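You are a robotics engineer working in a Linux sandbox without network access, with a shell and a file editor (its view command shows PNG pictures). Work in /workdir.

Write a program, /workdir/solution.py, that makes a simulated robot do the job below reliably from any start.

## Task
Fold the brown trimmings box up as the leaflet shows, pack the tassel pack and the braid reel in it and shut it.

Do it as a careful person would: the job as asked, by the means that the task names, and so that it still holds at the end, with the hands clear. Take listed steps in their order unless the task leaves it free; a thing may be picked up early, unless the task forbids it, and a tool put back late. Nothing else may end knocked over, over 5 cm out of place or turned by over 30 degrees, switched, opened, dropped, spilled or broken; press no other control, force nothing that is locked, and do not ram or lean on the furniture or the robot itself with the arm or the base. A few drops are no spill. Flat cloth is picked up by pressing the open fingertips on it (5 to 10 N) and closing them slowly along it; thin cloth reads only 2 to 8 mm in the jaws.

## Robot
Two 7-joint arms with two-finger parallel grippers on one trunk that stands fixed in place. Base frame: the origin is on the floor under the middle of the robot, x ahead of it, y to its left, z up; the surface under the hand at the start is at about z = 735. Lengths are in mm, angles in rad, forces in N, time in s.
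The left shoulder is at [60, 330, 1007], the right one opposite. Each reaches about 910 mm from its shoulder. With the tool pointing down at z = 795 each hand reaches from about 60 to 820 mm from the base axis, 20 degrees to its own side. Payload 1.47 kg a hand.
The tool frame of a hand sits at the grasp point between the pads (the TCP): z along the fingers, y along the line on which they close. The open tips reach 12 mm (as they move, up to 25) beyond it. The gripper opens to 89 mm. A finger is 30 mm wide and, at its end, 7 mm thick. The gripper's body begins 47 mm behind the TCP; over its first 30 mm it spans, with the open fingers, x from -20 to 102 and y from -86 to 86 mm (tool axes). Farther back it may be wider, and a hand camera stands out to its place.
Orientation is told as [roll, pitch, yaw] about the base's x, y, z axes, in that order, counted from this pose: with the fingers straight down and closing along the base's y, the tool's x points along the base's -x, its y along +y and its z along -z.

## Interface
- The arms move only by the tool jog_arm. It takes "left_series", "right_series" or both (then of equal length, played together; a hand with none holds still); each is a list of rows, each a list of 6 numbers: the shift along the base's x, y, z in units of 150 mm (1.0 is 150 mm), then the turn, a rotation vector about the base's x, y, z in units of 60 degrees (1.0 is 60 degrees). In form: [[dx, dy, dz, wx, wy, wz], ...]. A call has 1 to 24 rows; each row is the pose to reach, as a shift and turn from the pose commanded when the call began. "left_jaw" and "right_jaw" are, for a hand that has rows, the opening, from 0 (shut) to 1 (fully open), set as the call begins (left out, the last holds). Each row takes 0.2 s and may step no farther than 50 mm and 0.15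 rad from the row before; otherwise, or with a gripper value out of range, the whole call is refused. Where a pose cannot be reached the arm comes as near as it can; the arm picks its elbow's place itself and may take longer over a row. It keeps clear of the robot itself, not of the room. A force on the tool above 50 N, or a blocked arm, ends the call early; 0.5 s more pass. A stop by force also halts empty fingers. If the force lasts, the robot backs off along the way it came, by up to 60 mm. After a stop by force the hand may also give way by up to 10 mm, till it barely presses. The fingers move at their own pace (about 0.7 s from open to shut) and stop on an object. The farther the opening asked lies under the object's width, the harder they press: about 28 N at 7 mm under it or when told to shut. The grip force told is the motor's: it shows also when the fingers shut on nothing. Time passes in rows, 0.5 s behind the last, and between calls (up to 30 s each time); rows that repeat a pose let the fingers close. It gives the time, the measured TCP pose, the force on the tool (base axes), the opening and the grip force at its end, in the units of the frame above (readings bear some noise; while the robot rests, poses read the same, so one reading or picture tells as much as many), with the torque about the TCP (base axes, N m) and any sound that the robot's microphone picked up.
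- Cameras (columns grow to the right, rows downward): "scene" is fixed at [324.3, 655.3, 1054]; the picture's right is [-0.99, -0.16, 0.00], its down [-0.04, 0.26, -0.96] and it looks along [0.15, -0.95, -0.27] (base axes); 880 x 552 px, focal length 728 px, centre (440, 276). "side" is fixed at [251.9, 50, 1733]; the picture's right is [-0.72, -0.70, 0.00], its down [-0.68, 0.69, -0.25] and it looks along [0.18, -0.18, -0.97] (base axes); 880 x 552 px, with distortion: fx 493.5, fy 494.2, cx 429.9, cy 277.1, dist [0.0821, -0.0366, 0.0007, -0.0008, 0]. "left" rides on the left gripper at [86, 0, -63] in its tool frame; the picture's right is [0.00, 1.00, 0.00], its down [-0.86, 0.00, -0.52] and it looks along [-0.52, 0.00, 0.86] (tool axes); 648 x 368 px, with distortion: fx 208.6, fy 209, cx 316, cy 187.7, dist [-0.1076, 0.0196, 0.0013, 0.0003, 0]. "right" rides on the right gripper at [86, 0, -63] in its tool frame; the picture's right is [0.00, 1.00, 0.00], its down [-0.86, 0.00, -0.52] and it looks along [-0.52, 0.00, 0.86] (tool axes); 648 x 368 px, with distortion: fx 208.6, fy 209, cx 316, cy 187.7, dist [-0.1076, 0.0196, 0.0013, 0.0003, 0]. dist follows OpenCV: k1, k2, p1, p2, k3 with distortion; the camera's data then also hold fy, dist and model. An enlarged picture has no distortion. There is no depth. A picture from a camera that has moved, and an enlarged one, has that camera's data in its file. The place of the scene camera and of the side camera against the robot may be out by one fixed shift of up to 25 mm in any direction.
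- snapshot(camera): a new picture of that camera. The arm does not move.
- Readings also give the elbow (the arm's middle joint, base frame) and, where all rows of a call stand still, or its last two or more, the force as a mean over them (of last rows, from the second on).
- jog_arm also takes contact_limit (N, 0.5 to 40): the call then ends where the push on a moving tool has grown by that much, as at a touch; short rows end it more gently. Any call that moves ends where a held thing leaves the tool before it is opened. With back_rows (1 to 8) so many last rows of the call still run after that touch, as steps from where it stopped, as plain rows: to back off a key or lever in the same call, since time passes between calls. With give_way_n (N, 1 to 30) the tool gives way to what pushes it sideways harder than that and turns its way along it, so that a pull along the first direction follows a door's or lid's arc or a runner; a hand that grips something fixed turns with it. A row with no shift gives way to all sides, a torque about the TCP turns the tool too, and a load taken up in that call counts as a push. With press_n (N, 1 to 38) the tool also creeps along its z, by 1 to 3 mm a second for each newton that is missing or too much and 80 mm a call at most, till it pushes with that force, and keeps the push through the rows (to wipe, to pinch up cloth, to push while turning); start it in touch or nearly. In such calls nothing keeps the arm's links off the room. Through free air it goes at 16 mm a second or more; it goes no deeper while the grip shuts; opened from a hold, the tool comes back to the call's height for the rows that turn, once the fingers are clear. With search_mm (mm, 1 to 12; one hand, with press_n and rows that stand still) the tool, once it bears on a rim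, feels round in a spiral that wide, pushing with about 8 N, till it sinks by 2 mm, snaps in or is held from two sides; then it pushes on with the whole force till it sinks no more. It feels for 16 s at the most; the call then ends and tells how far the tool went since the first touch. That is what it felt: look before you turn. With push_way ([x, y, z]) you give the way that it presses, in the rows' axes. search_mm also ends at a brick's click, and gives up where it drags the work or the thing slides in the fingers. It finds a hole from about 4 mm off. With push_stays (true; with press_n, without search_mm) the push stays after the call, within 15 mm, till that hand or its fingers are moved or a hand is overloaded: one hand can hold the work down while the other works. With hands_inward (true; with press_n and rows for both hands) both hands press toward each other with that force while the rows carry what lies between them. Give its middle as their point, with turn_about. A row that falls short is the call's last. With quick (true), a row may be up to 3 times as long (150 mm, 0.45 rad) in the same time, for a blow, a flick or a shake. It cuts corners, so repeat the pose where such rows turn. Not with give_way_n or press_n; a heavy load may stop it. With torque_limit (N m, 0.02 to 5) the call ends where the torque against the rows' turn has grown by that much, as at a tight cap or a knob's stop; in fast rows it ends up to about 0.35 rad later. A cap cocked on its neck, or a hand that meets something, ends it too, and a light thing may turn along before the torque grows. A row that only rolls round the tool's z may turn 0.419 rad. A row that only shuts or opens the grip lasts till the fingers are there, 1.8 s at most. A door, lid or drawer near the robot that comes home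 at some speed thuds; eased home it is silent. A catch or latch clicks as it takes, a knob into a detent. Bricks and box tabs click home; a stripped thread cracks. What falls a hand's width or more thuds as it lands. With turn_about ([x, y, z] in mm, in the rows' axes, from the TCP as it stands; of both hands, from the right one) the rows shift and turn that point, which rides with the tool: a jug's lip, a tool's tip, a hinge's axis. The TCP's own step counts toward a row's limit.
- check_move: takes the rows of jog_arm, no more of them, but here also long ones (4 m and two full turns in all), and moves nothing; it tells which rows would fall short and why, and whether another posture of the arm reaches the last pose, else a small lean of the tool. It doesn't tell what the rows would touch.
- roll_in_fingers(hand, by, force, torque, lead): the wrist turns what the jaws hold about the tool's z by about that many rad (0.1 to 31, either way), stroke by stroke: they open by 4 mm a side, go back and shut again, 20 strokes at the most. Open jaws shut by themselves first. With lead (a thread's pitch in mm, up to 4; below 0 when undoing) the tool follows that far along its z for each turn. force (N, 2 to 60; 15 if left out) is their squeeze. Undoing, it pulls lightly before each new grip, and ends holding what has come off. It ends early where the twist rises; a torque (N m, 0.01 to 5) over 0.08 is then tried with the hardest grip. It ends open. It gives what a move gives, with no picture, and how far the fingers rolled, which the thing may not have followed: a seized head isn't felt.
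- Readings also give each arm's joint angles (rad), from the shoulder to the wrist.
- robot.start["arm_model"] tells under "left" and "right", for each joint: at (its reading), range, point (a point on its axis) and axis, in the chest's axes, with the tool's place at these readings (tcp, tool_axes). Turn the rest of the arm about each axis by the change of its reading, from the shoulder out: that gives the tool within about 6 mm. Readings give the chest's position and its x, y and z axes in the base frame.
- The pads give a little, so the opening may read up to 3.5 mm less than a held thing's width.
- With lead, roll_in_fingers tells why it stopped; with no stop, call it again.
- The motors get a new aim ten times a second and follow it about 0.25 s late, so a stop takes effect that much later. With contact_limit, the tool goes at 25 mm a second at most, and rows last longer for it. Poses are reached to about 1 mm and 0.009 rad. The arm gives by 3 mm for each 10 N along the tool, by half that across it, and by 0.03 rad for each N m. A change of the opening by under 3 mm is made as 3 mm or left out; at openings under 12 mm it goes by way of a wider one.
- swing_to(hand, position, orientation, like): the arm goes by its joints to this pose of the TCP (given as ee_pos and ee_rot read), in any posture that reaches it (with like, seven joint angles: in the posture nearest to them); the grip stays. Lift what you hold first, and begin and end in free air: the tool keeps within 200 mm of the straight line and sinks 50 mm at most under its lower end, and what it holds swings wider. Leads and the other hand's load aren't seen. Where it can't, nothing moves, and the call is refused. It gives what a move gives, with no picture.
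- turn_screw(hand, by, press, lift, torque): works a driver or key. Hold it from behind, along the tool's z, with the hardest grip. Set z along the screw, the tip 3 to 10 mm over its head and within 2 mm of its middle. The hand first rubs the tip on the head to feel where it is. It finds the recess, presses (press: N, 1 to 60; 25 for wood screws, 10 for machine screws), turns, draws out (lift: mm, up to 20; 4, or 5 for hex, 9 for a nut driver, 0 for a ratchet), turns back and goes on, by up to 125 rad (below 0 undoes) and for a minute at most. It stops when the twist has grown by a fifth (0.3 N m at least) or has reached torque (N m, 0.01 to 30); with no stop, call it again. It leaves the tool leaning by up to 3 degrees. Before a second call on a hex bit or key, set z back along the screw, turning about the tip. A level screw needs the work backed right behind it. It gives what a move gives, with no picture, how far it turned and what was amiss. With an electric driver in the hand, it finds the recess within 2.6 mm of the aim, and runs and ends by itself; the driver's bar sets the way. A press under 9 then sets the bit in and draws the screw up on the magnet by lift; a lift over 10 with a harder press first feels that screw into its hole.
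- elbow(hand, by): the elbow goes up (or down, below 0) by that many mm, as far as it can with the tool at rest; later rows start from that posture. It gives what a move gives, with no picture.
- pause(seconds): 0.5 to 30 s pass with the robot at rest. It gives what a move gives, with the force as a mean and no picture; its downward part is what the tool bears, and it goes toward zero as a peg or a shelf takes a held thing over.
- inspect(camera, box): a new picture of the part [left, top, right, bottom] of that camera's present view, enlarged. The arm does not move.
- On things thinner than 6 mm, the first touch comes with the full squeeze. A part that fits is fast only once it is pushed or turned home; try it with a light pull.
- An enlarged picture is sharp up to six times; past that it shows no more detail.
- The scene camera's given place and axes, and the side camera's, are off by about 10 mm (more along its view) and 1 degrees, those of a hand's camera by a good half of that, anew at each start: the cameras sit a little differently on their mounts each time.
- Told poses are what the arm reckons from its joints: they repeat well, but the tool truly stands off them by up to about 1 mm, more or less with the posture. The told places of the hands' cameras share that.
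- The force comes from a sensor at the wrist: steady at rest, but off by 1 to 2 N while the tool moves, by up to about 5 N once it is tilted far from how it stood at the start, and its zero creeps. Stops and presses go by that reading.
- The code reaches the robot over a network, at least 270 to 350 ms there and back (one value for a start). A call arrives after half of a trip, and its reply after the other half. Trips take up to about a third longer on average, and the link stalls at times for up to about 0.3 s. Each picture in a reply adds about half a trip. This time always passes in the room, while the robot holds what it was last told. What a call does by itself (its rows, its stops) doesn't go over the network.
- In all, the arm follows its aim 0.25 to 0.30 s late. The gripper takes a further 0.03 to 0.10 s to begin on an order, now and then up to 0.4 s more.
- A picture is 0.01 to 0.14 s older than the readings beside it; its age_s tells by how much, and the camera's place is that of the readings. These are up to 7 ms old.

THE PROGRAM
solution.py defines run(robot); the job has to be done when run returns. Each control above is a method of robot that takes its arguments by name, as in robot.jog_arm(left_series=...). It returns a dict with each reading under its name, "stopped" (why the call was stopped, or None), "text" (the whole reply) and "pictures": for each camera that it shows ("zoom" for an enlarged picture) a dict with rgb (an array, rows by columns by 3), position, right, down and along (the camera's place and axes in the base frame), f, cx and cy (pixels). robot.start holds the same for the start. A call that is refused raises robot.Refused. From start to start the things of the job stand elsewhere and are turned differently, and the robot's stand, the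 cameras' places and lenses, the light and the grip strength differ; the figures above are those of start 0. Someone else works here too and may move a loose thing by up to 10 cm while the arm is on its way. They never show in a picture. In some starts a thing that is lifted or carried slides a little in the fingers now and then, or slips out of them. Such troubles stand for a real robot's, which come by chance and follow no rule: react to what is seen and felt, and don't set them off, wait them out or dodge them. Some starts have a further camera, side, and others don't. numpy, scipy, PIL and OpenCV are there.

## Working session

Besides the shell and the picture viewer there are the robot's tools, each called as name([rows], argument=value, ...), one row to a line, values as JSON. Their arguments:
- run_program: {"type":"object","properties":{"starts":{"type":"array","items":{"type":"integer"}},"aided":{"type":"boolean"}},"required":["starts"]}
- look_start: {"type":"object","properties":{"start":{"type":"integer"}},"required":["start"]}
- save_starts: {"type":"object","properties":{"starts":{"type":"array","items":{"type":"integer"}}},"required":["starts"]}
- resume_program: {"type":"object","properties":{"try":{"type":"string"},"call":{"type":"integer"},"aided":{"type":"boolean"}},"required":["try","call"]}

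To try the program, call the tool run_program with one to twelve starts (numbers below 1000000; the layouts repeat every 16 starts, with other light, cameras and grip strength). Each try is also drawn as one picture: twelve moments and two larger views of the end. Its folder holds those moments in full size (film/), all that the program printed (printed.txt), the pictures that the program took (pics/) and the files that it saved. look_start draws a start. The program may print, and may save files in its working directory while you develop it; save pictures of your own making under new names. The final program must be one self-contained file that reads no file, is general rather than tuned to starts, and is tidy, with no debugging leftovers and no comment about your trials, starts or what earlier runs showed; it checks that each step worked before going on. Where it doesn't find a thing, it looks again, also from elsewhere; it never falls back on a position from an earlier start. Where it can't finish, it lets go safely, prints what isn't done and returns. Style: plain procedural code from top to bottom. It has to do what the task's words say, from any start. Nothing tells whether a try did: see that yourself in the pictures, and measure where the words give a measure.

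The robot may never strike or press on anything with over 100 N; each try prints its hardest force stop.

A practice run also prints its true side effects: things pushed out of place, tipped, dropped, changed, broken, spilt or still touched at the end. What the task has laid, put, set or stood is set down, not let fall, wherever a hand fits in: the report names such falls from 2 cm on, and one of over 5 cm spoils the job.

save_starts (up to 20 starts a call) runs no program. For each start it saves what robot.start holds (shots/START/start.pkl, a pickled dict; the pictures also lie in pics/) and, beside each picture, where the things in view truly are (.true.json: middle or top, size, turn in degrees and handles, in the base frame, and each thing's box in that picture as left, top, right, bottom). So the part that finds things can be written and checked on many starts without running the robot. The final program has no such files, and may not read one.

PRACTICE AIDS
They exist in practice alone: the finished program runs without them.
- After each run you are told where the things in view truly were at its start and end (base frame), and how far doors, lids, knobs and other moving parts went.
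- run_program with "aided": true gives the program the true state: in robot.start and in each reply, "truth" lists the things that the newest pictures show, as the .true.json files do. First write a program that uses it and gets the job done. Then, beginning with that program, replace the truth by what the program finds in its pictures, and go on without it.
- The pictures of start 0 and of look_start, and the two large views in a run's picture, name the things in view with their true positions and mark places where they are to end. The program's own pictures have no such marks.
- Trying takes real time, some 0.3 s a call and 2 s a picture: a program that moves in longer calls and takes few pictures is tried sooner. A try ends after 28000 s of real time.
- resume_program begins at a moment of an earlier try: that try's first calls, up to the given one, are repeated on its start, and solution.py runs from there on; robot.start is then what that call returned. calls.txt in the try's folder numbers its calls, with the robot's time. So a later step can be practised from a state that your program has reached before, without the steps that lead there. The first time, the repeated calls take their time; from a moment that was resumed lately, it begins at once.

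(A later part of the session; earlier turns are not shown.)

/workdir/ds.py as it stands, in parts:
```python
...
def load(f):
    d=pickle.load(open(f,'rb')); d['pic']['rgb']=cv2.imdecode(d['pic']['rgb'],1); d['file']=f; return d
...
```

run_program(starts=[103,106,107,108,109,110,111,114,115])

```text
start 103: the program ran to its end; ended at 725 s after 312 calls; force stops 0; side effects: none; picture: runs/041_start103/film.png
truly, at the start (base frame, mm): brown trimmings box middle [475.0, -208.0, 736.0], turned -169.0 degrees; tassel pack middle [471.0, 204.0, 752.0], turned -91.0 degrees; brown trimmings box inside top [475.0, -210.0, 738.0], turned -169.0 degrees; braid reel middle [377.0, 216.0, 752.0], turned -107.0 degrees; trimmings board middle [426.0, 209.0, 739.0], turned -97.0 degrees; brown trimmings box left back ear middle [610.0, -287.0, 736.0], turned to 0.0 degrees (shut 90.0, open 0.0); brown trimmings box back wall middle [494.0, -310.0, 736.0], turned to -0.0 degrees (shut 90.0, open 0.0); brown trimmings box left lid wing middle [619.0, -391.0, 736.0], turned to 0.0 degrees (shut 90.0, open 0.0); brown trimmings box lid middle [512.0, -408.0, 736.0], turned to 0.0 degrees (shut 90.0, open 0.0); brown trimmings box left side middle [592.0, -186.0, 736.0], turned to -0.0 degrees (shut 90.0, open 0.0); brown trimmings box lid flap middle [529.0, -501.0, 736.0], turned to 0.0 degrees (shut 90.0, open 0.0); brown trimmings box right back ear middle [376.0, -330.0, 736.0], turned to 0.0 degrees (shut 90.0, open 0.0); brown trimmings box right lid wing middle [406.0, -431.0, 736.0], turned to 0.0 degrees (shut 90.0, open 0.0); brown trimmings box inner wall middle [445.0, -45.0, 736.0], turned to -0.0 degrees (shut 90.0, open 0.0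); brown trimmings box right side middle [358.0, -230.0, 736.0], turned to -0.0 degrees (shut 90.0, open 0.0); brown trimmings box wall top middle [450.0, -75.0, 736.0], turned to -0.0 degrees (shut 90.0, open 0.0)
truly, at the end (base frame, mm): brown trimmings box middle [473.0, -110.0, 736.0], turned -179.0 degrees; tassel pack middle [456.0, -147.0, 746.0], turned -179.0 degrees; brown trimmings box inside top [473.0, -112.0, 738.0], turned -179.0 degrees; braid reel middle [498.0, -82.0, 746.0], turned -106.0 degrees; brown trimmings box wall top middle [472.0, -37.0, 792.0], turned to 84.8 degrees (shut 90.0, open 0.0); brown trimmings box right front ear middle [409.0, -38.0, 764.0], turned to 89.6 degrees (shut 90.0, open 0.0); brown trimmings box inner wall middle [472.0, -41.0, 765.0], turned to 94.4 degrees (shut 90.0, open 0.0); brown trimmings box front wall middle [472.0, -33.0, 764.0], turned to 89.5 degrees (shut 90.0, open 0.0); brown trimmings box right lid wing middle [386.0, -116.0, 769.0], turned to 90.5 degrees (shut 90.0, open 0.0); brown trimmings box lid middle [473.0, -117.0, 790.0], turned to 93.5 degrees (shut 90.0, open 0.0); brown trimmings box lid flap middle [472.0, -45.0, 765.0], turned to 86.3 degrees (shut 90.0, open 0.0); brown trimmings box right side middle [381.0, -112.0, 764.0], turned to 89.5 degrees (shut 90.0, open 0.0); brown trimmings box back wall middle [474.0, -188.0, 764.0], turned to 87.8 degrees (shut 90.0, open 0.0); brown trimmings box right back ear middle [411.0, -185.0, 764.0], turned to 89.5 degrees (shut 90.0, open 0.0); brown trimmings box left front ear middle [534.0, -36.0, 764.0], turned to 89.6 degrees (shut 90.0, open 0.0); brown trimmings box left back ear middle [536.0, -183.0, 764.0], turned to 89.5 degrees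 (shut 90.0, open 0.0)
truly, parts that move: brown trimmings box left back ear turns from 90 (shut) to 0 (open) degrees: 0 at the start, -35.4 to 137.3 on the way, 89.5 at the end; brown trimmings box back wall turns from 90 (shut) to 0 (open) degrees: -0 at the start, -0.1 to 90.4 on the way, 87.8 at the end; brown trimmings box left lid wing turns from 90 (shut) to 0 (open) degrees: 0 at the start, 0 to 155.6 on the way, 90.5 at the end; brown trimmings box lid turns from 90 (shut) to 0 (open) degrees: 0 at the start, -0.4 to 93.5 on the way, 93.5 at the end; brown trimmings box left side turns from 90 (shut) to 0 (open) degrees: -0 at the start, -0 to 148.7 on the way, 89.5 at the end; brown trimmings box lid flap turns from 90 (shut) to 0 (open) degrees: 0 at the start, 0 to 101.7 on the way, 86.3 at the end; brown trimmings box right back ear turns from 90 (shut) to 0 (open) degrees: 0 at the start, -34.8 to 134.2 on the way, 89.5 at the end; brown trimmings box right lid wing turns from 90 (shut) to 0 (open) degrees: 0 at the start, 0 to 159.4 on the way, 90.5 at the end

start 106: the program ran to its end; ended at 737 s after 313 calls; force stops 0; side effects: none; picture: runs/041_start106/film.png
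truly, at the start (base frame, mm): brown trimmings box middle [417.0, -112.0, 736.0], turned -172.0 degrees; tassel pack middle [462.0, 311.0, 752.0], turned 28.0 degrees; brown trimmings box inside top [417.0, -114.0, 738.0], turned -172.0 degrees; braid reel middle [497.0, 223.0, 752.0], turned 12.0 degrees; trimmings board middle [479.0, 269.0, 739.0], turned 22.0 degrees; brown trimmings box inner wall middle [393.0, 52.0, 736.0], turned to -0.0 degrees (shut 90.0, open 0.0); brown trimmings box wall top middle [398.0, 22.0, 736.0], turned to -0.0 degrees (shut 90.0, open 0.0); brown trimmings box back wall middle [432.0, -215.0, 736.0], turned to -0.0 degrees (shut 90.0, open 0.0); brown trimmings box left side middle [535.0, -95.0, 736.0], turned to -0.0 degrees (shut 90.0, open 0.0); brown trimmings box front wall middle [402.0, -9.0, 736.0], turned to -0.0 degrees (shut 90.0, open 0.0); brown trimmings box left front ear middle [520.0, 6.0, 736.0], turned to -0.0 degrees (shut 90.0, open 0.0); brown trimmings box left back ear middle [549.0, -197.0, 736.0], turned to 0.0 degrees (shut 90.0, open 0.0); brown trimmings box right side middle [299.0, -129.0, 736.0], turned to -0.0 degrees (shut 90.0, open 0.0); brown trimmings box right back ear middle [313.0, -230.0, 736.0], turned to 0.0 degrees (shut 90.0, open 0.0); brown trimmings box lid middle [446.0, -313.0, 736.0], turned to 0.0 degrees (shut 90.0, open 0.0); brown trimmings box right front ear middle [284.0, -27.0, 736.0], turned to -0.0 degrees (shut 90.0, open 0.0)
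truly, at the end (base frame, mm): brown trimmings box middle [436.0, -109.0, 736.0], turned -179.0 degrees; tassel pack middle [417.0, -148.0, 746.0], turned 2.0 degrees; brown trimmings box inside top [436.0, -110.0, 738.0], turned -179.0 degrees; braid reel middle [459.0, -81.0, 746.0], turned 12.0 degrees; brown trimmings box wall top middle [434.0, -35.0, 792.0], turned to 84.6 degrees (shut 90.0, open 0.0); brown trimmings box right front ear middle [372.0, -37.0, 764.0], turned to 89.6 degrees (shut 90.0, open 0.0); brown trimmings box right lid wing middle [349.0, -115.0, 769.0], turned to 92.0 degrees (shut 90.0, open 0.0); brown trimmings box front wall middle [434.0, -32.0, 764.0], turned to 89.5 degrees (shut 90.0, open 0.0); brown trimmings box inner wall middle [434.0, -39.0, 765.0], turned to 94.6 degrees (shut 90.0, open 0.0); brown trimmings box lid flap middle [434.0, -44.0, 765.0], turned to 86.1 degrees (shut 90.0, open 0.0); brown trimmings box lid middle [436.0, -116.0, 790.0], turned to 93.7 degrees (shut 90.0, open 0.0); brown trimmings box right side middle [344.0, -111.0, 764.0], turned to 89.5 degrees (shut 90.0, open 0.0); brown trimmings box back wall middle [437.0, -186.0, 764.0], turned to 87.8 degrees (shut 90.0, open 0.0); brown trimmings box right back ear middle [375.0, -183.0, 764.0], turned to 89.5 degrees (shut 90.0, open 0.0); brown trimmings box left back ear middle [499.0, -181.0, 764.0], turned to 89.5 degrees (shut 90.0, open 0.0); brown trimmings box left front ear middle [497.0, -34.0, 764.0], turned to 89.6 degrees (shut 90.0, open 0.0)
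truly, parts that move: brown trimmings box inner wall turns from 90 (shut) to 0 (open) degrees: -0 at the start, -0 to 109.6 on the way, 94.6 at the end; brown trimmings box wall top turns from 90 (shut) to 0 (open) degrees: -0 at the start, -0 to 96.1 on the way, 84.6 at the end; brown trimmings box back wall turns from 90 (shut) to 0 (open) degrees: -0 at the start, -0.1 to 90.4 on the way, 87.8 at the end; brown trimmings box left side turns from 90 (shut) to 0 (open) degrees: -0 at the start, -0 to 150.7 on the way, 88.9 at the end; brown trimmings box front wall turns from 90 (shut) to 0 (open) degrees: -0 at the start, -0 to 90.5 on the way, 89.5 at the end; brown trimmings box left front ear turns from 90 (shut) to 0 (open) degrees: -0 at the start, -43.5 to 141.3 on the way, 89.6 at the end; brown trimmings box left back ear turns from 90 (shut) to 0 (open) degrees: 0 at the start, -43.5 to 133.6 on the way, 89.5 at the end; brown trimmings box right side turns from 90 (shut) to 0 (open) degrees: -0 at the start, -0 to 148 on the way, 89.5 at the end

start 107: the program ran to its end; ended at 710 s after 317 calls; force stops 0; side effects: none; picture: runs/041_start107/film.png
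truly, at the start (base frame, mm): brown trimmings box middle [377.0, -192.0, 736.0], turned 167.0 degrees; tassel pack middle [440.0, 131.0, 752.0], turned 135.0 degrees; brown trimmings box inside top [376.0, -193.0, 738.0], turned 167.0 degrees; braid reel middle [514.0, 191.0, 752.0], turned 119.0 degrees; trimmings board middle [476.0, 159.0, 739.0], turned 129.0 degrees; brown trimmings box left side middle [493.0, -219.0, 736.0], turned to -0.0 degrees (shut 90.0, open 0.0); brown trimmings box front wall middle [400.0, -90.0, 736.0], turned to -0.0 degrees (shut 90.0, open 0.0); brown trimmings box left front ear middle [516.0, -119.0, 736.0], turned to -0.0 degrees (shut 90.0, open 0.0); brown trimmings box wall top middle [408.0, -60.0, 736.0], turned to -0.0 degrees (shut 90.0, open 0.0); brown trimmings box inner wall middle [414.0, -30.0, 736.0], turned to -0.0 degrees (shut 90.0, open 0.0); brown trimmings box back wall middle [353.0, -293.0, 736.0], turned to -0.0 degrees (shut 90.0, open 0.0); brown trimmings box left back ear middle [469.0, -319.0, 736.0], turned to 0.0 degrees (shut 90.0, open 0.0); brown trimmings box right side middle [261.0, -164.0, 736.0], turned to -0.0 degrees (shut 90.0, open 0.0); brown trimmings box right front ear middle [284.0, -65.0, 736.0], turned to -0.0 degrees (shut 90.0, open 0.0); brown trimmings box right back ear middle [237.0, -264.0, 736.0], turned to 0.0 degrees (shut 90.0, open 0.0); brown trimmings box lid middle [330.0, -389.0, 736.0], turned to -0.0 degrees (shut 90.0, open 0.0)
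truly, at the end (base frame, mm): brown trimmings box middle [417.0, -164.0, 736.0], turned 180.0 degrees; tassel pack middle [396.0, -203.0, 746.0], turned 179.0 degrees; brown trimmings box inside top [417.0, -165.0, 738.0], turned 180.0 degrees; braid reel middle [448.0, -122.0, 763.0], turned 126.0 degrees; brown trimmings box lid flap middle [416.0, -389.0, 888.0], turned to 46.6 degrees (shut 90.0, open 0.0); brown trimmings box lid middle [416.0, -338.0, 815.0], turned to 12.2 degrees (shut 90.0, open 0.0); brown trimmings box right lid wing middle [331.0, -326.0, 833.0], turned to 93.1 degrees (shut 90.0, open 0.0); brown trimmings box left lid wing middle [502.0, -327.0, 833.0], turned to 93.4 degrees (shut 90.0, open 0.0); brown trimmings box wall top middle [418.0, -90.0, 792.0], turned to 81.5 degrees (shut 90.0, open 0.0); brown trimmings box inner wall middle [418.0, -94.0, 765.0], turned to 97.7 degrees (shut 90.0, open 0.0); brown trimmings box back wall middle [417.0, -264.0, 751.0], turned to 31.9 degrees (shut 90.0, open 0.0); brown trimmings box front wall middle [418.0, -87.0, 764.0], turned to 89.6 degrees (shut 90.0, open 0.0); brown trimmings box right back ear middle [354.0, -240.0, 765.0], turned to 83.4 degrees (shut 90.0, open 0.0); brown trimmings box left side middle [509.0, -164.0, 764.0], turned to 88.7 degrees (shut 90.0, open 0.0); brown trimmings box left back ear middle [480.0, -241.0, 765.0], turned to 83.4 degrees (shut 90.0, open 0.0); brown trimmings box right side middle [325.0, -163.0, 764.0], turned to 88.7 degrees (shut 90.0, open 0.0)
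truly, parts that move: brown trimmings box left side turns from 90 (shut) to 0 (open) degrees: -0 at the start, -0 to 150.4 on the way, 88.7 at the end; brown trimmings box front wall turns from 90 (shut) to 0 (open) degrees: -0 at the start, -0 to 90.5 on the way, 89.6 at the end; brown trimmings box left front ear turns from 90 (shut) to 0 (open) degrees: -0 at the start, -42.5 to 144.9 on the way, 89.9 at the end; brown trimmings box wall top turns from 90 (shut) to 0 (open) degrees: -0 at the start, -0 to 96.2 on the way, 81.5 at the end; brown trimmings box inner wall turns from 90 (shut) to 0 (open) degrees: -0 at the start, -0 to 108.6 on the way, 97.7 at the end; brown trimmings box back wall turns from 90 (shut) to 0 (open) degrees: -0 at the start, -0.1 to 79 on the way, 31.9 at the end; brown trimmings box left back ear turns from 90 (shut) to 0 (open) degrees: 0 at the start, -42.5 to 138 on the way, 83.4 at the end; brown trimmings box right side turns from 90 (shut) to 0 (open) degrees: -0 at the start, -0 to 146.9 on the way, 88.7 at the end

start 108: the program ran to its end; ended at 737 s after 311 calls; force stops 0; side effects: none; picture: runs/041_start108/film.png
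truly, at the start (base frame, mm): brown trimmings box middle [491.0, -186.0, 736.0], turned 179.0 degrees; tassel pack middle [487.0, 220.0, 752.0], turned 155.0 degrees; brown trimmings box inside top [491.0, -187.0, 738.0], turned 179.0 degrees; braid reel middle [536.0, 301.0, 752.0], turned 139.0 degrees; brown trimmings box front wall middle [494.0, -81.0, 736.0], turned to -0.0 degrees (shut 90.0, open 0.0); brown trimmings box wall top middle [494.0, -50.0, 736.0], turned to -0.0 degrees (shut 90.0, open 0.0); brown trimmings box right front ear middle [375.0, -80.0, 736.0], turned to -0.0 degrees (shut 90.0, open 0.0); brown trimmings box inner wall middle [495.0, -20.0, 736.0], turned to -0.0 degrees (shut 90.0, open 0.0); brown trimmings box right side middle [372.0, -183.0, 736.0], turned to -0.0 degrees (shut 90.0, open 0.0); trimmings board middle [510.0, 259.0, 739.0], turned 149.0 degrees; brown trimmings box left front ear middle [613.0, -86.0, 736.0], turned to -0.0 degrees (shut 90.0, open 0.0); brown trimmings box left side middle [610.0, -189.0, 736.0], turned to -0.0 degrees (shut 90.0, open 0.0); brown trimmings box back wall middle [488.0, -290.0, 736.0], turned to -0.0 degrees (shut 90.0, open 0.0); brown trimmings box right back ear middle [370.0, -285.0, 736.0], turned to 0.0 degrees (shut 90.0, open 0.0); brown trimmings box left back ear middle [607.0, -291.0, 736.0], turned to 0.0 degrees (shut 90.0, open 0.0); brown trimmings box lid middle [486.0, -389.0, 736.0], turned to 0.0 degrees (shut 90.0, open 0.0)
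truly, at the end (base frame, mm): brown trimmings box middle [484.0, -107.0, 736.0], turned 180.0 degrees; tassel pack middle [464.0, -145.0, 746.0], turned 180.0 degrees; brown trimmings box inside top [484.0, -109.0, 738.0], turned 180.0 degrees; braid reel middle [510.0, -83.0, 746.0], turned 139.0 degrees; brown trimmings box wall top middle [484.0, -34.0, 792.0], turned to 85.4 degrees (shut 90.0, open 0.0); brown trimmings box right front ear middle [422.0, -34.0, 764.0], turned to 89.6 degrees (shut 90.0, open 0.0); brown trimmings box front wall middle [484.0, -30.0, 764.0], turned to 89.5 degrees (shut 90.0, open 0.0); brown trimmings box inner wall middle [484.0, -38.0, 765.0], turned to 93.8 degrees (shut 90.0, open 0.0); brown trimmings box lid middle [484.0, -114.0, 790.0], turned to 93.6 degrees (shut 90.0, open 0.0); brown trimmings box right lid wing middle [397.0, -111.0, 769.0], turned to 91.6 degrees (shut 90.0, open 0.0); brown trimmings box lid flap middle [484.0, -42.0, 765.0], turned to 86.2 degrees (shut 90.0, open 0.0); brown trimmings box right side middle [392.0, -107.0, 764.0], turned to 89.5 degrees (shut 90.0, open 0.0); brown trimmings box back wall middle [484.0, -185.0, 764.0], turned to 87.8 degrees (shut 90.0, open 0.0); brown trimmings box right back ear middle [421.0, -181.0, 764.0], turned to 89.5 degrees (shut 90.0, open 0.0); brown trimmings box left front ear middle [546.0, -34.0, 764.0], turned to 89.6 degrees (shut 90.0, open 0.0); brown trimmings box left back ear middle [546.0, -181.0, 764.0], turned to 89.5 degrees (shut 90.0, open 0.0)
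truly, parts that move: brown trimmings box front wall turns from 90 (shut) to 0 (open) degrees: -0 at the start, -0 to 90.6 on the way, 89.5 at the end; brown trimmings box wall top turns from 90 (shut) to 0 (open) degrees: -0 at the start, -0 to 96.3 on the way, 85.4 at the end; brown trimmings box right front ear turns from 90 (shut) to 0 (open) degrees: -0 at the start, -28.1 to 143.4 on the way, 89.6 at the end; brown trimmings box inner wall turns from 90 (shut) to 0 (open) degrees: -0 at the start, -0 to 109.7 on the way, 93.8 at the end; brown trimmings box right side turns from 90 (shut) to 0 (open) degrees: -0 at the start, -0 to 147 on the way, 89.5 at the end; brown trimmings box left front ear turns from 90 (shut) to 0 (open) degrees: -0 at the start, -30.9 to 144.9 on the way, 89.6 at the end; brown trimmings box left side turns from 90 (shut) to 0 (open) degrees: -0 at the start, -0 to 147.6 on the way, 89.5 at the end; brown trimmings box back wall turns from 90 (shut) to 0 (open) degrees: -0 at the start, -0.1 to 90.4 on the way, 87.8 at the end

start 109: the program ran to its end; ended at 776 s after 325 calls; force stops 0; side effects: none; picture: runs/041_start109/film.png
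truly, at the start (base frame, mm): brown trimmings box middle [352.0, -225.0, 736.0], turned 173.0 degrees; tassel pack middle [342.0, 115.0, 752.0], turned 160.0 degrees; brown trimmings box inside top [352.0, -226.0, 738.0], turned 173.0 degrees; braid reel middle [383.0, 200.0, 752.0], turned 144.0 degrees; brown trimmings box left lid wing middle [433.0, -443.0, 736.0], turned to 0.0 degrees (shut 90.0, open 0.0); brown trimmings box left back ear middle [457.0, -341.0, 736.0], turned to 0.0 degrees (shut 90.0, open 0.0); trimmings board middle [361.0, 155.0, 739.0], turned 154.0 degrees; box folding leaflet middle [718.0, -260.0, 868.0], turned -89.0 degrees; brown trimmings box lid middle [327.0, -426.0, 736.0], turned to 0.0 degrees (shut 90.0, open 0.0); brown trimmings box left side middle [470.0, -240.0, 736.0], turned to -0.0 degrees (shut 90.0, open 0.0); brown trimmings box back wall middle [339.0, -328.0, 736.0], turned to -0.0 degrees (shut 90.0, open 0.0); brown trimmings box lid flap middle [315.0, -520.0, 736.0], turned to 0.0 degrees (shut 90.0, open 0.0); brown trimmings box inner wall middle [373.0, -60.0, 736.0], turned to -0.0 degrees (shut 90.0, open 0.0); brown trimmings box wall top middle [369.0, -91.0, 736.0], turned to -0.0 degrees (shut 90.0, open 0.0); brown trimmings box left front ear middle [483.0, -138.0, 736.0], turned to -0.0 degrees (shut 90.0, open 0.0); brown trimmings box right lid wing middle [219.0, -416.0, 736.0], turned to 0.0 degrees (shut 90.0, open 0.0)
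truly, at the end (base frame, mm): brown trimmings box middle [401.0, -172.0, 736.0], turned 180.0 degrees; tassel pack middle [380.0, -209.0, 746.0], turned 179.0 degrees; brown trimmings box inside top [400.0, -174.0, 738.0], turned 180.0 degrees; braid reel middle [425.0, -143.0, 746.0], turned 144.0 degrees; brown trimmings box wall top middle [401.0, -98.0, 792.0], turned to 85.2 degrees (shut 90.0, open 0.0); brown trimmings box right front ear middle [339.0, -98.0, 764.0], turned to 89.6 degrees (shut 90.0, open 0.0); brown trimmings box front wall middle [401.0, -95.0, 764.0], turned to 89.5 degrees (shut 90.0, open 0.0); brown trimmings box right lid wing middle [314.0, -175.0, 769.0], turned to 92.7 degrees (shut 90.0, open 0.0); brown trimmings box inner wall middle [401.0, -102.0, 765.0], turned to 94.1 degrees (shut 90.0, open 0.0); brown trimmings box lid flap middle [401.0, -107.0, 765.0], turned to 86.2 degrees (shut 90.0, open 0.0); brown trimmings box lid middle [400.0, -179.0, 790.0], turned to 93.6 degrees (shut 90.0, open 0.0); brown trimmings box right side middle [309.0, -171.0, 764.0], turned to 89.5 degrees (shut 90.0, open 0.0); brown trimmings box back wall middle [400.0, -250.0, 764.0], turned to 87.8 degrees (shut 90.0, open 0.0); brown trimmings box right back ear middle [338.0, -245.0, 764.0], turned to 89.5 degrees (shut 90.0, open 0.0); brown trimmings box left front ear middle [463.0, -99.0, 764.0], turned to 89.6 degrees (shut 90.0, open 0.0); brown trimmings box left back ear middle [462.0, -246.0, 764.0], turned to 89.5 degrees (shut 90.0, open 0.0)
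truly, parts that move: brown trimmings box left lid wing turns from 90 (shut) to 0 (open) degrees: 0 at the start, 0 to 154.6 on the way, 90 at the end; brown trimmings box left back ear turns from 90 (shut) to 0 (open) degrees: 0 at the start, -39.1 to 137.2 on the way, 89.5 at the end; brown trimmings box lid turns from 90 (shut) to 0 (open) degrees: 0 at the start, -0.4 to 93.6 on the way, 93.6 at the end; brown trimmings box left side turns from 90 (shut) to 0 (open) degrees: -0 at the start, -0 to 149.6 on the way, 88.9 at the end; brown trimmings box back wall turns from 90 (shut) to 0 (open) degrees: -0 at the start, -0.1 to 90.4 on the way, 87.8 at the end; brown trimmings box lid flap turns from 90 (shut) to 0 (open) degrees: 0 at the start, 0 to 100.3 on the way, 86.2 at the end; brown trimmings box inner wall turns from 90 (shut) to 0 (open) degrees: -0 at the start, -0 to 109.5 on the way, 94.1 at the end; brown trimmings box wall top turns from 90 (shut) to 0 (open) degrees: -0 at the start, -0 to 96.9 on the way, 85.2 at the end

start 110: the program ran to its end; ended at 763 s after 322 calls; force stops 0; side effects: none; picture: runs/041_start110/film.png
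truly, at the start (base frame, mm): brown trimmings box middle [532.0, -237.0, 736.0], turned -179.0 degrees; tassel pack middle [514.0, 132.0, 752.0], turned -14.0 degrees; brown trimmings box inside top [532.0, -239.0, 738.0], turned -179.0 degrees; braid reel middle [482.0, 43.0, 752.0], turned -30.0 degrees; trimmings board middle [499.0, 90.0, 739.0], turned -20.0 degrees; brown trimmings box inner wall middle [530.0, -71.0, 736.0], turned to -0.0 degrees (shut 90.0, open 0.0); brown trimmings box right back ear middle [415.0, -341.0, 736.0], turned to 0.0 degrees (shut 90.0, open 0.0); brown trimmings box right side middle [413.0, -239.0, 736.0], turned to -0.0 degrees (shut 90.0, open 0.0); brown trimmings box back wall middle [534.0, -341.0, 736.0], turned to -0.0 degrees (shut 90.0, open 0.0); brown trimmings box wall top middle [530.0, -102.0, 736.0], turned to -0.0 degrees (shut 90.0, open 0.0); brown trimmings box right lid wing middle [427.0, -445.0, 736.0], turned to 0.0 degrees (shut 90.0, open 0.0); brown trimmings box front wall middle [531.0, -133.0, 736.0], turned to -0.0 degrees (shut 90.0, open 0.0); brown trimmings box lid middle [535.0, -440.0, 736.0], turned to 0.0 degrees (shut 90.0, open 0.0); brown trimmings box right front ear middle [412.0, -136.0, 736.0], turned to -0.0 degrees (shut 90.0, open 0.0); brown trimmings box left back ear middle [653.0, -338.0, 736.0], turned to 0.0 degrees (shut 90.0, open 0.0); brown trimmings box left side middle [651.0, -235.0, 736.0], turned to -0.0 degrees (shut 90.0, open 0.0)
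truly, at the end (base frame, mm): brown trimmings box middle [518.0, -125.0, 736.0], turned -180.0 degrees; tassel pack middle [497.0, -162.0, 746.0], turned 0.0 degrees; braid reel middle [543.0, -97.0, 746.0], turned -30.0 degrees; brown trimmings box wall top middle [518.0, -51.0, 792.0], turned to 83.0 degrees (shut 90.0, open 0.0); brown trimmings box inner wall middle [518.0, -55.0, 765.0], turned to 96.2 degrees (shut 90.0, open 0.0); brown trimmings box lid flap middle [518.0, -60.0, 766.0], turned to 86.6 degrees (shut 90.0, open 0.0); brown trimmings box front wall middle [518.0, -48.0, 764.0], turned to 89.5 degrees (shut 90.0, open 0.0); brown trimmings box right lid wing middle [432.0, -129.0, 769.0], turned to 91.8 degrees (shut 90.0, open 0.0); brown trimmings box lid middle [518.0, -132.0, 790.0], turned to 93.2 degrees (shut 90.0, open 0.0); brown trimmings box right side middle [426.0, -125.0, 764.0], turned to 89.5 degrees (shut 90.0, open 0.0); brown trimmings box back wall middle [518.0, -202.0, 764.0], turned to 87.8 degrees (shut 90.0, open 0.0); brown trimmings box right back ear middle [456.0, -198.0, 764.0], turned to 89.6 degrees (shut 90.0, open 0.0); brown trimmings box left back ear middle [580.0, -198.0, 764.0], turned to 90.3 degrees (shut 90.0, open 0.0); trimmings board middle [507.0, 96.0, 739.0], turned -20.0 degrees; brown trimmings box left lid wing middle [604.0, -129.0, 769.0], turned to 91.4 degrees (shut 90.0, open 0.0); brown trimmings box left side middle [610.0, -125.0, 764.0], turned to 89.5 degrees (shut 90.0, open 0.0)
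truly, parts that move: brown trimmings box inner wall turns from 90 (shut) to 0 (open) degrees: -0 at the start, -0 to 110.4 on the way, 96.2 at the end; brown trimmings box right back ear turns from 90 (shut) to 0 (open) degrees: 0 at the start, -27.8 to 140.1 on the way, 89.6 at the end; brown trimmings box right side turns from 90 (shut) to 0 (open) degrees: -0 at the start, -0 to 146.3 on the way, 89.5 at the end; brown trimmings box back wall turns from 90 (shut) to 0 (open) degrees: -0 at the start, -0.1 to 90.4 on the way, 87.8 at the end; brown trimmings box wall top turns from 90 (shut) to 0 (open) degrees: -0 at the start, -0 to 83 on the way, 83 at the end; brown trimmings box right lid wing turns from 90 (shut) to 0 (open) degrees: 0 at the start, 0 to 156.9 on the way, 91.8 at the end; brown trimmings box front wall turns from 90 (shut) to 0 (open) degrees: -0 at the start, -0 to 89.9 on the way, 89.5 at the end; brown trimmings box lid turns from 90 (shut) to 0 (open) degrees: 0 at the start, -0.2 to 93.2 on the way, 93.2 at the end

start 111: the program ran to its end; ended at 759 s after 324 calls; force stops 0; side effects: none; picture: runs/041_start111/film.png
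truly, at the start (base frame, mm): brown trimmings box middle [337.0, -110.0, 736.0], turned -172.0 degrees; tassel pack middle [381.0, 287.0, 752.0], turned 94.0 degrees; brown trimmings box inside top [337.0, -111.0, 738.0], turned -172.0 degrees; braid reel middle [476.0, 284.0, 752.0], turned 78.0 degrees; box folding leaflet middle [743.0, -71.0, 868.0], turned -78.0 degrees; brown trimmings box left back ear middle [470.0, -194.0, 736.0], turned to 0.0 degrees (shut 90.0, open 0.0); brown trimmings box left side middle [455.0, -92.0, 736.0], turned to -0.0 degrees (shut 90.0, open 0.0); trimmings board middle [426.0, 286.0, 739.0], turned 88.0 degrees; brown trimmings box left lid wing middle [474.0, -298.0, 736.0], turned to 0.0 degrees (shut 90.0, open 0.0); brown trimmings box left front ear middle [440.0, 9.0, 736.0], turned to -0.0 degrees (shut 90.0, open 0.0); brown trimmings box back wall middle [352.0, -213.0, 736.0], turned to -0.0 degrees (shut 90.0, open 0.0); brown trimmings box lid middle [367.0, -311.0, 736.0], turned to 0.0 degrees (shut 90.0, open 0.0); brown trimmings box front wall middle [322.0, -7.0, 736.0], turned to -0.0 degrees (shut 90.0, open 0.0); brown trimmings box wall top middle [317.0, 24.0, 736.0], turned to -0.0 degrees (shut 90.0, open 0.0); brown trimmings box inner wall middle [313.0, 54.0, 736.0], turned to -0.0 degrees (shut 90.0, open 0.0); brown trimmings box lid flap middle [380.0, -404.0, 736.0], turned to 0.0 degrees (shut 90.0, open 0.0)
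truly, at the end (base frame, mm): brown trimmings box middle [386.0, -103.0, 736.0], turned 180.0 degrees; tassel pack middle [366.0, -143.0, 746.0], turned 0.0 degrees; brown trimmings box inside top [386.0, -105.0, 738.0], turned 180.0 degrees; braid reel middle [410.0, -79.0, 746.0], turned 78.0 degrees; brown trimmings box wall top middle [386.0, -30.0, 792.0], turned to 85.3 degrees (shut 90.0, open 0.0); brown trimmings box right front ear middle [324.0, -29.0, 764.0], turned to 89.6 degrees (shut 90.0, open 0.0); brown trimmings box right lid wing middle [299.0, -107.0, 769.0], turned to 90.8 degrees (shut 90.0, open 0.0); brown trimmings box front wall middle [386.0, -26.0, 764.0], turned to 89.5 degrees (shut 90.0, open 0.0); brown trimmings box inner wall middle [386.0, -34.0, 765.0], turned to 93.9 degrees (shut 90.0, open 0.0); brown trimmings box lid flap middle [386.0, -38.0, 765.0], turned to 86.3 degrees (shut 90.0, open 0.0); brown trimmings box lid middle [386.0, -110.0, 790.0], turned to 93.6 degrees (shut 90.0, open 0.0); brown trimmings box right side middle [294.0, -102.0, 764.0], turned to 89.5 degrees (shut 90.0, open 0.0); brown trimmings box back wall middle [385.0, -181.0, 764.0], turned to 87.8 degrees (shut 90.0, open 0.0); brown trimmings box right back ear middle [323.0, -176.0, 764.0], turned to 89.5 degrees (shut 90.0, open 0.0); brown trimmings box left back ear middle [447.0, -177.0, 764.0], turned to 89.5 degrees (shut 90.0, open 0.0); brown trimmings box left front ear middle [449.0, -30.0, 764.0], turned to 89.6 degrees (shut 90.0, open 0.0)
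truly, parts that move: brown trimmings box left back ear turns from 90 (shut) to 0 (open) degrees: 0 at the start, -35.5 to 134.2 on the way, 89.5 at the end; brown trimmings box left side turns from 90 (shut) to 0 (open) degrees: -0 at the start, -0 to 148.7 on the way, 88.9 at the end; brown trimmings box left lid wing turns from 90 (shut) to 0 (open) degrees: 0 at the start, 0 to 155.1 on the way, 90.4 at the end; brown trimmings box left front ear turns from 90 (shut) to 0 (open) degrees: -0 at the start, -35.6 to 145.3 on the way, 89.6 at the end; brown trimmings box back wall turns from 90 (shut) to 0 (open) degrees: -0 at the start, -0.1 to 90.4 on the way, 87.8 at the end; brown trimmings box lid turns from 90 (shut) to 0 (open) degrees: 0 at the start, -0.4 to 93.6 on the way, 93.6 at the end; brown trimmings box front wall turns from 90 (shut) to 0 (open) degrees: -0 at the start, -0 to 90.5 on the way, 89.5 at the end; brown trimmings box wall top turns from 90 (shut) to 0 (open) degrees: -0 at the start, -0 to 96.2 on the way, 85.3 at the end

start 114: the program ran to its end; ended at 822 s after 331 calls; force stops 0; side effects: none; picture: runs/041_start114/film.png
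truly, at the start (base frame, mm): brown trimmings box middle [489.0, -171.0, 736.0], turned -179.0 degrees; tassel pack middle [478.0, 175.0, 752.0], turned -101.0 degrees; brown trimmings box inside top [489.0, -173.0, 738.0], turned -179.0 degrees; braid reel middle [387.0, 204.0, 752.0], turned -117.0 degrees; trimmings board middle [435.0, 189.0, 739.0], turned -107.0 degrees; brown trimmings box right side middle [370.0, -172.0, 736.0], turned to -0.0 degrees (shut 90.0, open 0.0); brown trimmings box right back ear middle [371.0, -275.0, 736.0], turned to 0.0 degrees (shut 90.0, open 0.0); brown trimmings box right front ear middle [369.0, -70.0, 736.0], turned to -0.0 degrees (shut 90.0, open 0.0); brown trimmings box back wall middle [490.0, -276.0, 736.0], turned to -0.0 degrees (shut 90.0, open 0.0); brown trimmings box front wall middle [488.0, -67.0, 736.0], turned to -0.0 degrees (shut 90.0, open 0.0); brown trimmings box wall top middle [488.0, -36.0, 736.0], turned to -0.0 degrees (shut 90.0, open 0.0); brown trimmings box inner wall middle [488.0, -6.0, 736.0], turned to -0.0 degrees (shut 90.0, open 0.0); brown trimmings box left side middle [609.0, -170.0, 736.0], turned to -0.0 degrees (shut 90.0, open 0.0); brown trimmings box left back ear middle [609.0, -273.0, 736.0], turned to 0.0 degrees (shut 90.0, open 0.0); brown trimmings box left front ear middle [607.0, -68.0, 736.0], turned to -0.0 degrees (shut 90.0, open 0.0); brown trimmings box lid middle [491.0, -375.0, 736.0], turned to 0.0 degrees (shut 90.0, open 0.0)
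truly, at the end (base frame, mm): brown trimmings box middle [488.0, -112.0, 736.0], turned 179.0 degrees; tassel pack middle [470.0, -151.0, 746.0], turned 180.0 degrees; braid reel middle [514.0, -85.0, 746.0], turned -118.0 degrees; brown trimmings box wall top middle [488.0, -38.0, 792.0], turned to 84.3 degrees (shut 90.0, open 0.0); brown trimmings box right front ear middle [426.0, -38.0, 764.0], turned to 89.6 degrees (shut 90.0, open 0.0); brown trimmings box right lid wing middle [401.0, -115.0, 769.0], turned to 91.5 degrees (shut 90.0, open 0.0); brown trimmings box inner wall middle [488.0, -42.0, 765.0], turned to 95.0 degrees (shut 90.0, open 0.0); brown trimmings box front wall middle [488.0, -35.0, 764.0], turned to 89.5 degrees (shut 90.0, open 0.0); brown trimmings box lid middle [487.0, -119.0, 790.0], turned to 93.6 degrees (shut 90.0, open 0.0); brown trimmings box lid flap middle [488.0, -46.0, 765.0], turned to 86.3 degrees (shut 90.0, open 0.0); brown trimmings box right side middle [396.0, -111.0, 764.0], turned to 89.5 degrees (shut 90.0, open 0.0); brown trimmings box back wall middle [487.0, -189.0, 764.0], turned to 87.8 degrees (shut 90.0, open 0.0); brown trimmings box right back ear middle [425.0, -184.0, 764.0], turned to 89.5 degrees (shut 90.0, open 0.0); brown trimmings box left back ear middle [549.0, -186.0, 764.0], turned to 89.5 degrees (shut 90.0, open 0.0); brown trimmings box left front ear middle [551.0, -39.0, 764.0], turned to 89.6 degrees (shut 90.0, open 0.0); brown trimmings box left lid wing middle [574.0, -117.0, 769.0], turned to 91.6 degrees (shut 90.0, open 0.0)
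truly, parts that move: brown trimmings box right side turns from 90 (shut) to 0 (open) degrees: -0 at the start, -0 to 147.6 on the way, 89.5 at the end; brown trimmings box right back ear turns from 90 (shut) to 0 (open) degrees: 0 at the start, -30.8 to 134.2 on the way, 89.5 at the end; brown trimmings box right front ear turns from 90 (shut) to 0 (open) degrees: -0 at the start, -30.8 to 141.8 on the way, 89.6 at the end; brown trimmings box back wall turns from 90 (shut) to 0 (open) degrees: -0 at the start, -0.2 to 90.4 on the way, 87.8 at the end; brown trimmings box front wall turns from 90 (shut) to 0 (open) degrees: -0 at the start, -0 to 90.5 on the way, 89.5 at the end; brown trimmings box wall top turns from 90 (shut) to 0 (open) degrees: -0 at the start, -0 to 96.1 on the way, 84.3 at the end; brown trimmings box inner wall turns from 90 (shut) to 0 (open) degrees: -0 at the start, -0 to 109.2 on the way, 95 at the end; brown trimmings box left side turns from 90 (shut) to 0 (open) degrees: -0 at the start, -0 to 147.5 on the way, 89.5 at the end

start 115: the program ran to its end; ended at 753 s after 328 calls; force stops 0; side effects: none; picture: runs/041_start115/film.png
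truly, at the start (base frame, mm): brown trimmings box middle [395.0, -239.0, 736.0], turned -166.0 degrees; tassel pack middle [330.0, 106.0, 752.0], turned 101.0 degrees; brown trimmings box inside top [396.0, -240.0, 738.0], turned -166.0 degrees; braid reel middle [425.0, 114.0, 752.0], turned 85.0 degrees; brown trimmings box back wall middle [421.0, -340.0, 736.0], turned to -0.0 degrees (shut 90.0, open 0.0); brown trimmings box right back ear middle [306.0, -368.0, 736.0], turned to 0.0 degrees (shut 90.0, open 0.0); brown trimmings box lid middle [446.0, -436.0, 736.0], turned to 0.0 degrees (shut 90.0, open 0.0); trimmings board middle [375.0, 110.0, 739.0], turned 95.0 degrees; brown trimmings box right side middle [280.0, -269.0, 736.0], turned to -0.0 degrees (shut 90.0, open 0.0); brown trimmings box left back ear middle [536.0, -308.0, 736.0], turned to 0.0 degrees (shut 90.0, open 0.0); brown trimmings box right lid wing middle [342.0, -466.0, 736.0], turned to 0.0 degrees (shut 90.0, open 0.0); brown trimmings box left side middle [511.0, -209.0, 736.0], turned to -0.0 degrees (shut 90.0, open 0.0); brown trimmings box left lid wing middle [551.0, -412.0, 736.0], turned to 0.0 degrees (shut 90.0, open 0.0); brown trimmings box front wall middle [369.0, -138.0, 736.0], turned to -0.0 degrees (shut 90.0, open 0.0); brown trimmings box inner wall middle [354.0, -79.0, 736.0], turned to -0.0 degrees (shut 90.0, open 0.0); brown trimmings box lid flap middle [470.0, -527.0, 736.0], turned to 0.0 degrees (shut 90.0, open 0.0)
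truly, at the end (base frame, mm): brown trimmings box middle [432.0, -155.0, 736.0], turned 180.0 degrees; tassel pack middle [408.0, -192.0, 746.0], turned 179.0 degrees; brown trimmings box inside top [432.0, -156.0, 738.0], turned 180.0 degrees; braid reel middle [457.0, -128.0, 746.0], turned 85.0 degrees; brown trimmings box wall top middle [432.0, -81.0, 792.0], turned to 85.9 degrees (shut 90.0, open 0.0); brown trimmings box right front ear middle [370.0, -81.0, 764.0], turned to 89.6 degrees (shut 90.0, open 0.0); brown trimmings box front wall middle [432.0, -78.0, 764.0], turned to 89.5 degrees (shut 90.0, open 0.0); brown trimmings box right lid wing middle [345.0, -158.0, 769.0], turned to 91.9 degrees (shut 90.0, open 0.0); brown trimmings box inner wall middle [432.0, -85.0, 765.0], turned to 93.3 degrees (shut 90.0, open 0.0); brown trimmings box lid flap middle [432.0, -89.0, 765.0], turned to 86.2 degrees (shut 90.0, open 0.0); brown trimmings box lid middle [432.0, -162.0, 790.0], turned to 93.6 degrees (shut 90.0, open 0.0); brown trimmings box right side middle [340.0, -154.0, 764.0], turned to 89.5 degrees (shut 90.0, open 0.0); brown trimmings box back wall middle [431.0, -232.0, 764.0], turned to 87.8 degrees (shut 90.0, open 0.0); brown trimmings box right back ear middle [369.0, -228.0, 764.0], turned to 89.5 degrees (shut 90.0, open 0.0); brown trimmings box left front ear middle [495.0, -82.0, 764.0], turned to 89.6 degrees (shut 90.0, open 0.0); brown trimmings box left back ear middle [494.0, -228.0, 764.0], turned to 89.5 degrees (shut 90.0, open 0.0)
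truly, parts that move: brown trimmings box back wall turns from 90 (shut) to 0 (open) degrees: -0 at the start, -0.1 to 90.4 on the way, 87.8 at the end; brown trimmings box right back ear turns from 90 (shut) to 0 (open) degrees: 0 at the start, -29.2 to 137.6 on the way, 89.5 at the end; brown trimmings box lid turns from 90 (shut) to 0 (open) degrees: 0 at the start, -0.3 to 93.6 on the way, 93.6 at the end; brown trimmings box right side turns from 90 (shut) to 0 (open) degrees: -0 at the start, -0 to 147.2 on the way, 89.5 at the end; brown trimmings box left back ear turns from 90 (shut) to 0 (open) degrees: 0 at the start, -37.3 to 137.2 on the way, 89.5 at the end; brown trimmings box right lid wing turns from 90 (shut) to 0 (open) degrees: 0 at the start, 0 to 157.9 on the way, 91.9 at the end; brown trimmings box left side turns from 90 (shut) to 0 (open) degrees: -0 at the start, -0 to 149.1 on the way, 89 at the end; brown trimmings box left lid wing turns from 90 (shut) to 0 (open) degrees: 0 at the start, 0 to 156.4 on the way, 89.9 at the end
```

```bash
cd /workdir; for d in runs/041_*; do echo $d $(grep SAY $d/log.txt | head -4 | cut -c1-100); done
```

```text
runs/041_start103 SAY The box is folded, packed and shut.
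runs/041_start106 SAY The box is folded, packed and shut.
runs/041_start107 SAY braid reel: a move was stopped: stopped in row 22 (left hand): the held thing left the tool; the SAY Stopped, as the braid reel is not to be seen. Not done: braid reel, lid.
runs/041_start108 SAY The box is folded, packed and shut.
runs/041_start109 SAY The box is folded, packed and shut.
runs/041_start110 SAY far front ear: a move was stopped: stopped in row 4 (left hand): the arm was blocked; the comman SAY The box is folded, packed and shut.
runs/041_start111 SAY The box is folded, packed and shut.
runs/041_start114 SAY The box is folded, packed and shut.
runs/041_start115 SAY The box is folded, packed and shut.
```

```bash
cd /workdir; grep -B3 -A22 "SAY braid" runs/041_start107/log.txt | grep -v "let_go\|swing" | cut -c1-130; grep -B4 "SAY far front" runs/041_start110/log.txt | cut -c1-130; grep "LOOK" runs/041_start110/log.txt | cut -c1-60 | head -6; grep THING runs/041_start103/log.txt | head -5; python3 -c "
import cv2,pickle,glob,numpy as np
fs=sorted(glob.glob('runs/041_start107/p[0-9]*.pkl'))
ims=[cv2.imdecode(pickle.load(open(fs[n],'rb'))['pic']['rgb'],1)[...,::-1] for n in (-6,-5,-2,-1)]
cv2.imwrite('v/a.png',np.vstack([np.hstack(ims[:2]),np.hstack(ims[2:])]))"
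```

```text
[294] 668s pack/take_hold: L[94.1,346.9,8.9] F[0,0,6] w55.7 
[295] 673s attempt/pack: L[24.0,21.3,47.2] F[-1,-1,0] w46.5 stopped in row 22 (left hand): the held thing left the tool; the comma
[296] 674s attempt/pack: L[24.1,21.2,51.0] F[-1,0,0] w65.5 
SAY braid reel: a move was stopped: stopped in row 22 (left hand): the held thing left the tool; the commanded pose is now the mea
   NOW 
[301] 682s look/travel: L[-91.6,101.8,220.7] F[-1,0,0] R[-9.9,-171.5,239.3] F[1,-1,0] 
   LOOK 303 [ 418.8 -165.2   -0.2] fit 297 cpu 1 back wall=34
[305] 690s seek/travel: L[95.7,341.0,154.2] F[-1,0,0] w88.8 
   THING 0.55
[308] 696s seek/travel: L[92.5,347.1,261.2] F[-1,0,-1] w88.8 
   THING 0.58
[310] 699s seek/travel: L[46.9,174.9,263.0] F[-1,-1,-1] w88.8 
   THING ('pack', [396, -197, 0]) 0.64
[312] 703s seek/travel: L[-0.4,0.2,263.0] F[-1,0,0] w88.8 
   THING ('pack', [396, -200, 0]) 0.73
SAY Stopped, as the braid reel is not to be seen. Not done: braid reel, lid.
   NOW 
real seconds 1326
[100] 233s attempt/fold_ear: L[126.6,115.1,99.7] F[1,0,-1] R[-0.1,-45.7,101.4] F[0,0,0] 
[101] 235s fold_ear/hold_down: R[0.5,-45.0,8.3] F[0,0,0] 
[102] 237s hold_down/bear_down: R[-1.3,-45.4,4.2] F[0,-1,19] 
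[103] 239s attempt/fold_ear: L[141.1,116.0,44.5] F[-1,2,2] R[-1.4,-45.2,4.9] F[0,-1,21] stopped in row 4 (left hand): the arm was 
SAY far front ear: a move was stopped: stopped in row 4 (left hand): the arm was blocked; the commanded pose is now the measured o
   LOOK survey = [ 533.2 -235.6    0.7] ERR None [ 4.1 -9.5 
   LOOK 37 [ 533.9 -234.6    0.7] fit 243 cpu 2 far side=96
   LOOK 50 [ 518.9 -272.1    0. ] fit 230 cpu 1 
   LOOK 71 [ 518.1 -272.    -0. ] fit 180 cpu 2 near side=88
   LOOK 84 [ 517.9 -271.4    0. ] fit 173 cpu 2 far back ear
   LOOK 97 [ 519.6 -271.     0.7] fit 201 cpu 2 near back ea
   THING ('pack', [473, 203, 88]) ('reel', [377, 216, 0]) 1.66
   THING ('pack', [471, 203, 90]) ('reel', [375, 213, 0]) 1.67
   THING ('pack', [472, 203, 90]) ('reel', [373, 213, 0]) 1.54
   THING ('pack', [459, -153, 2]) 0.53
   THING ('reel', [390, 214, 0]) 1.76
```

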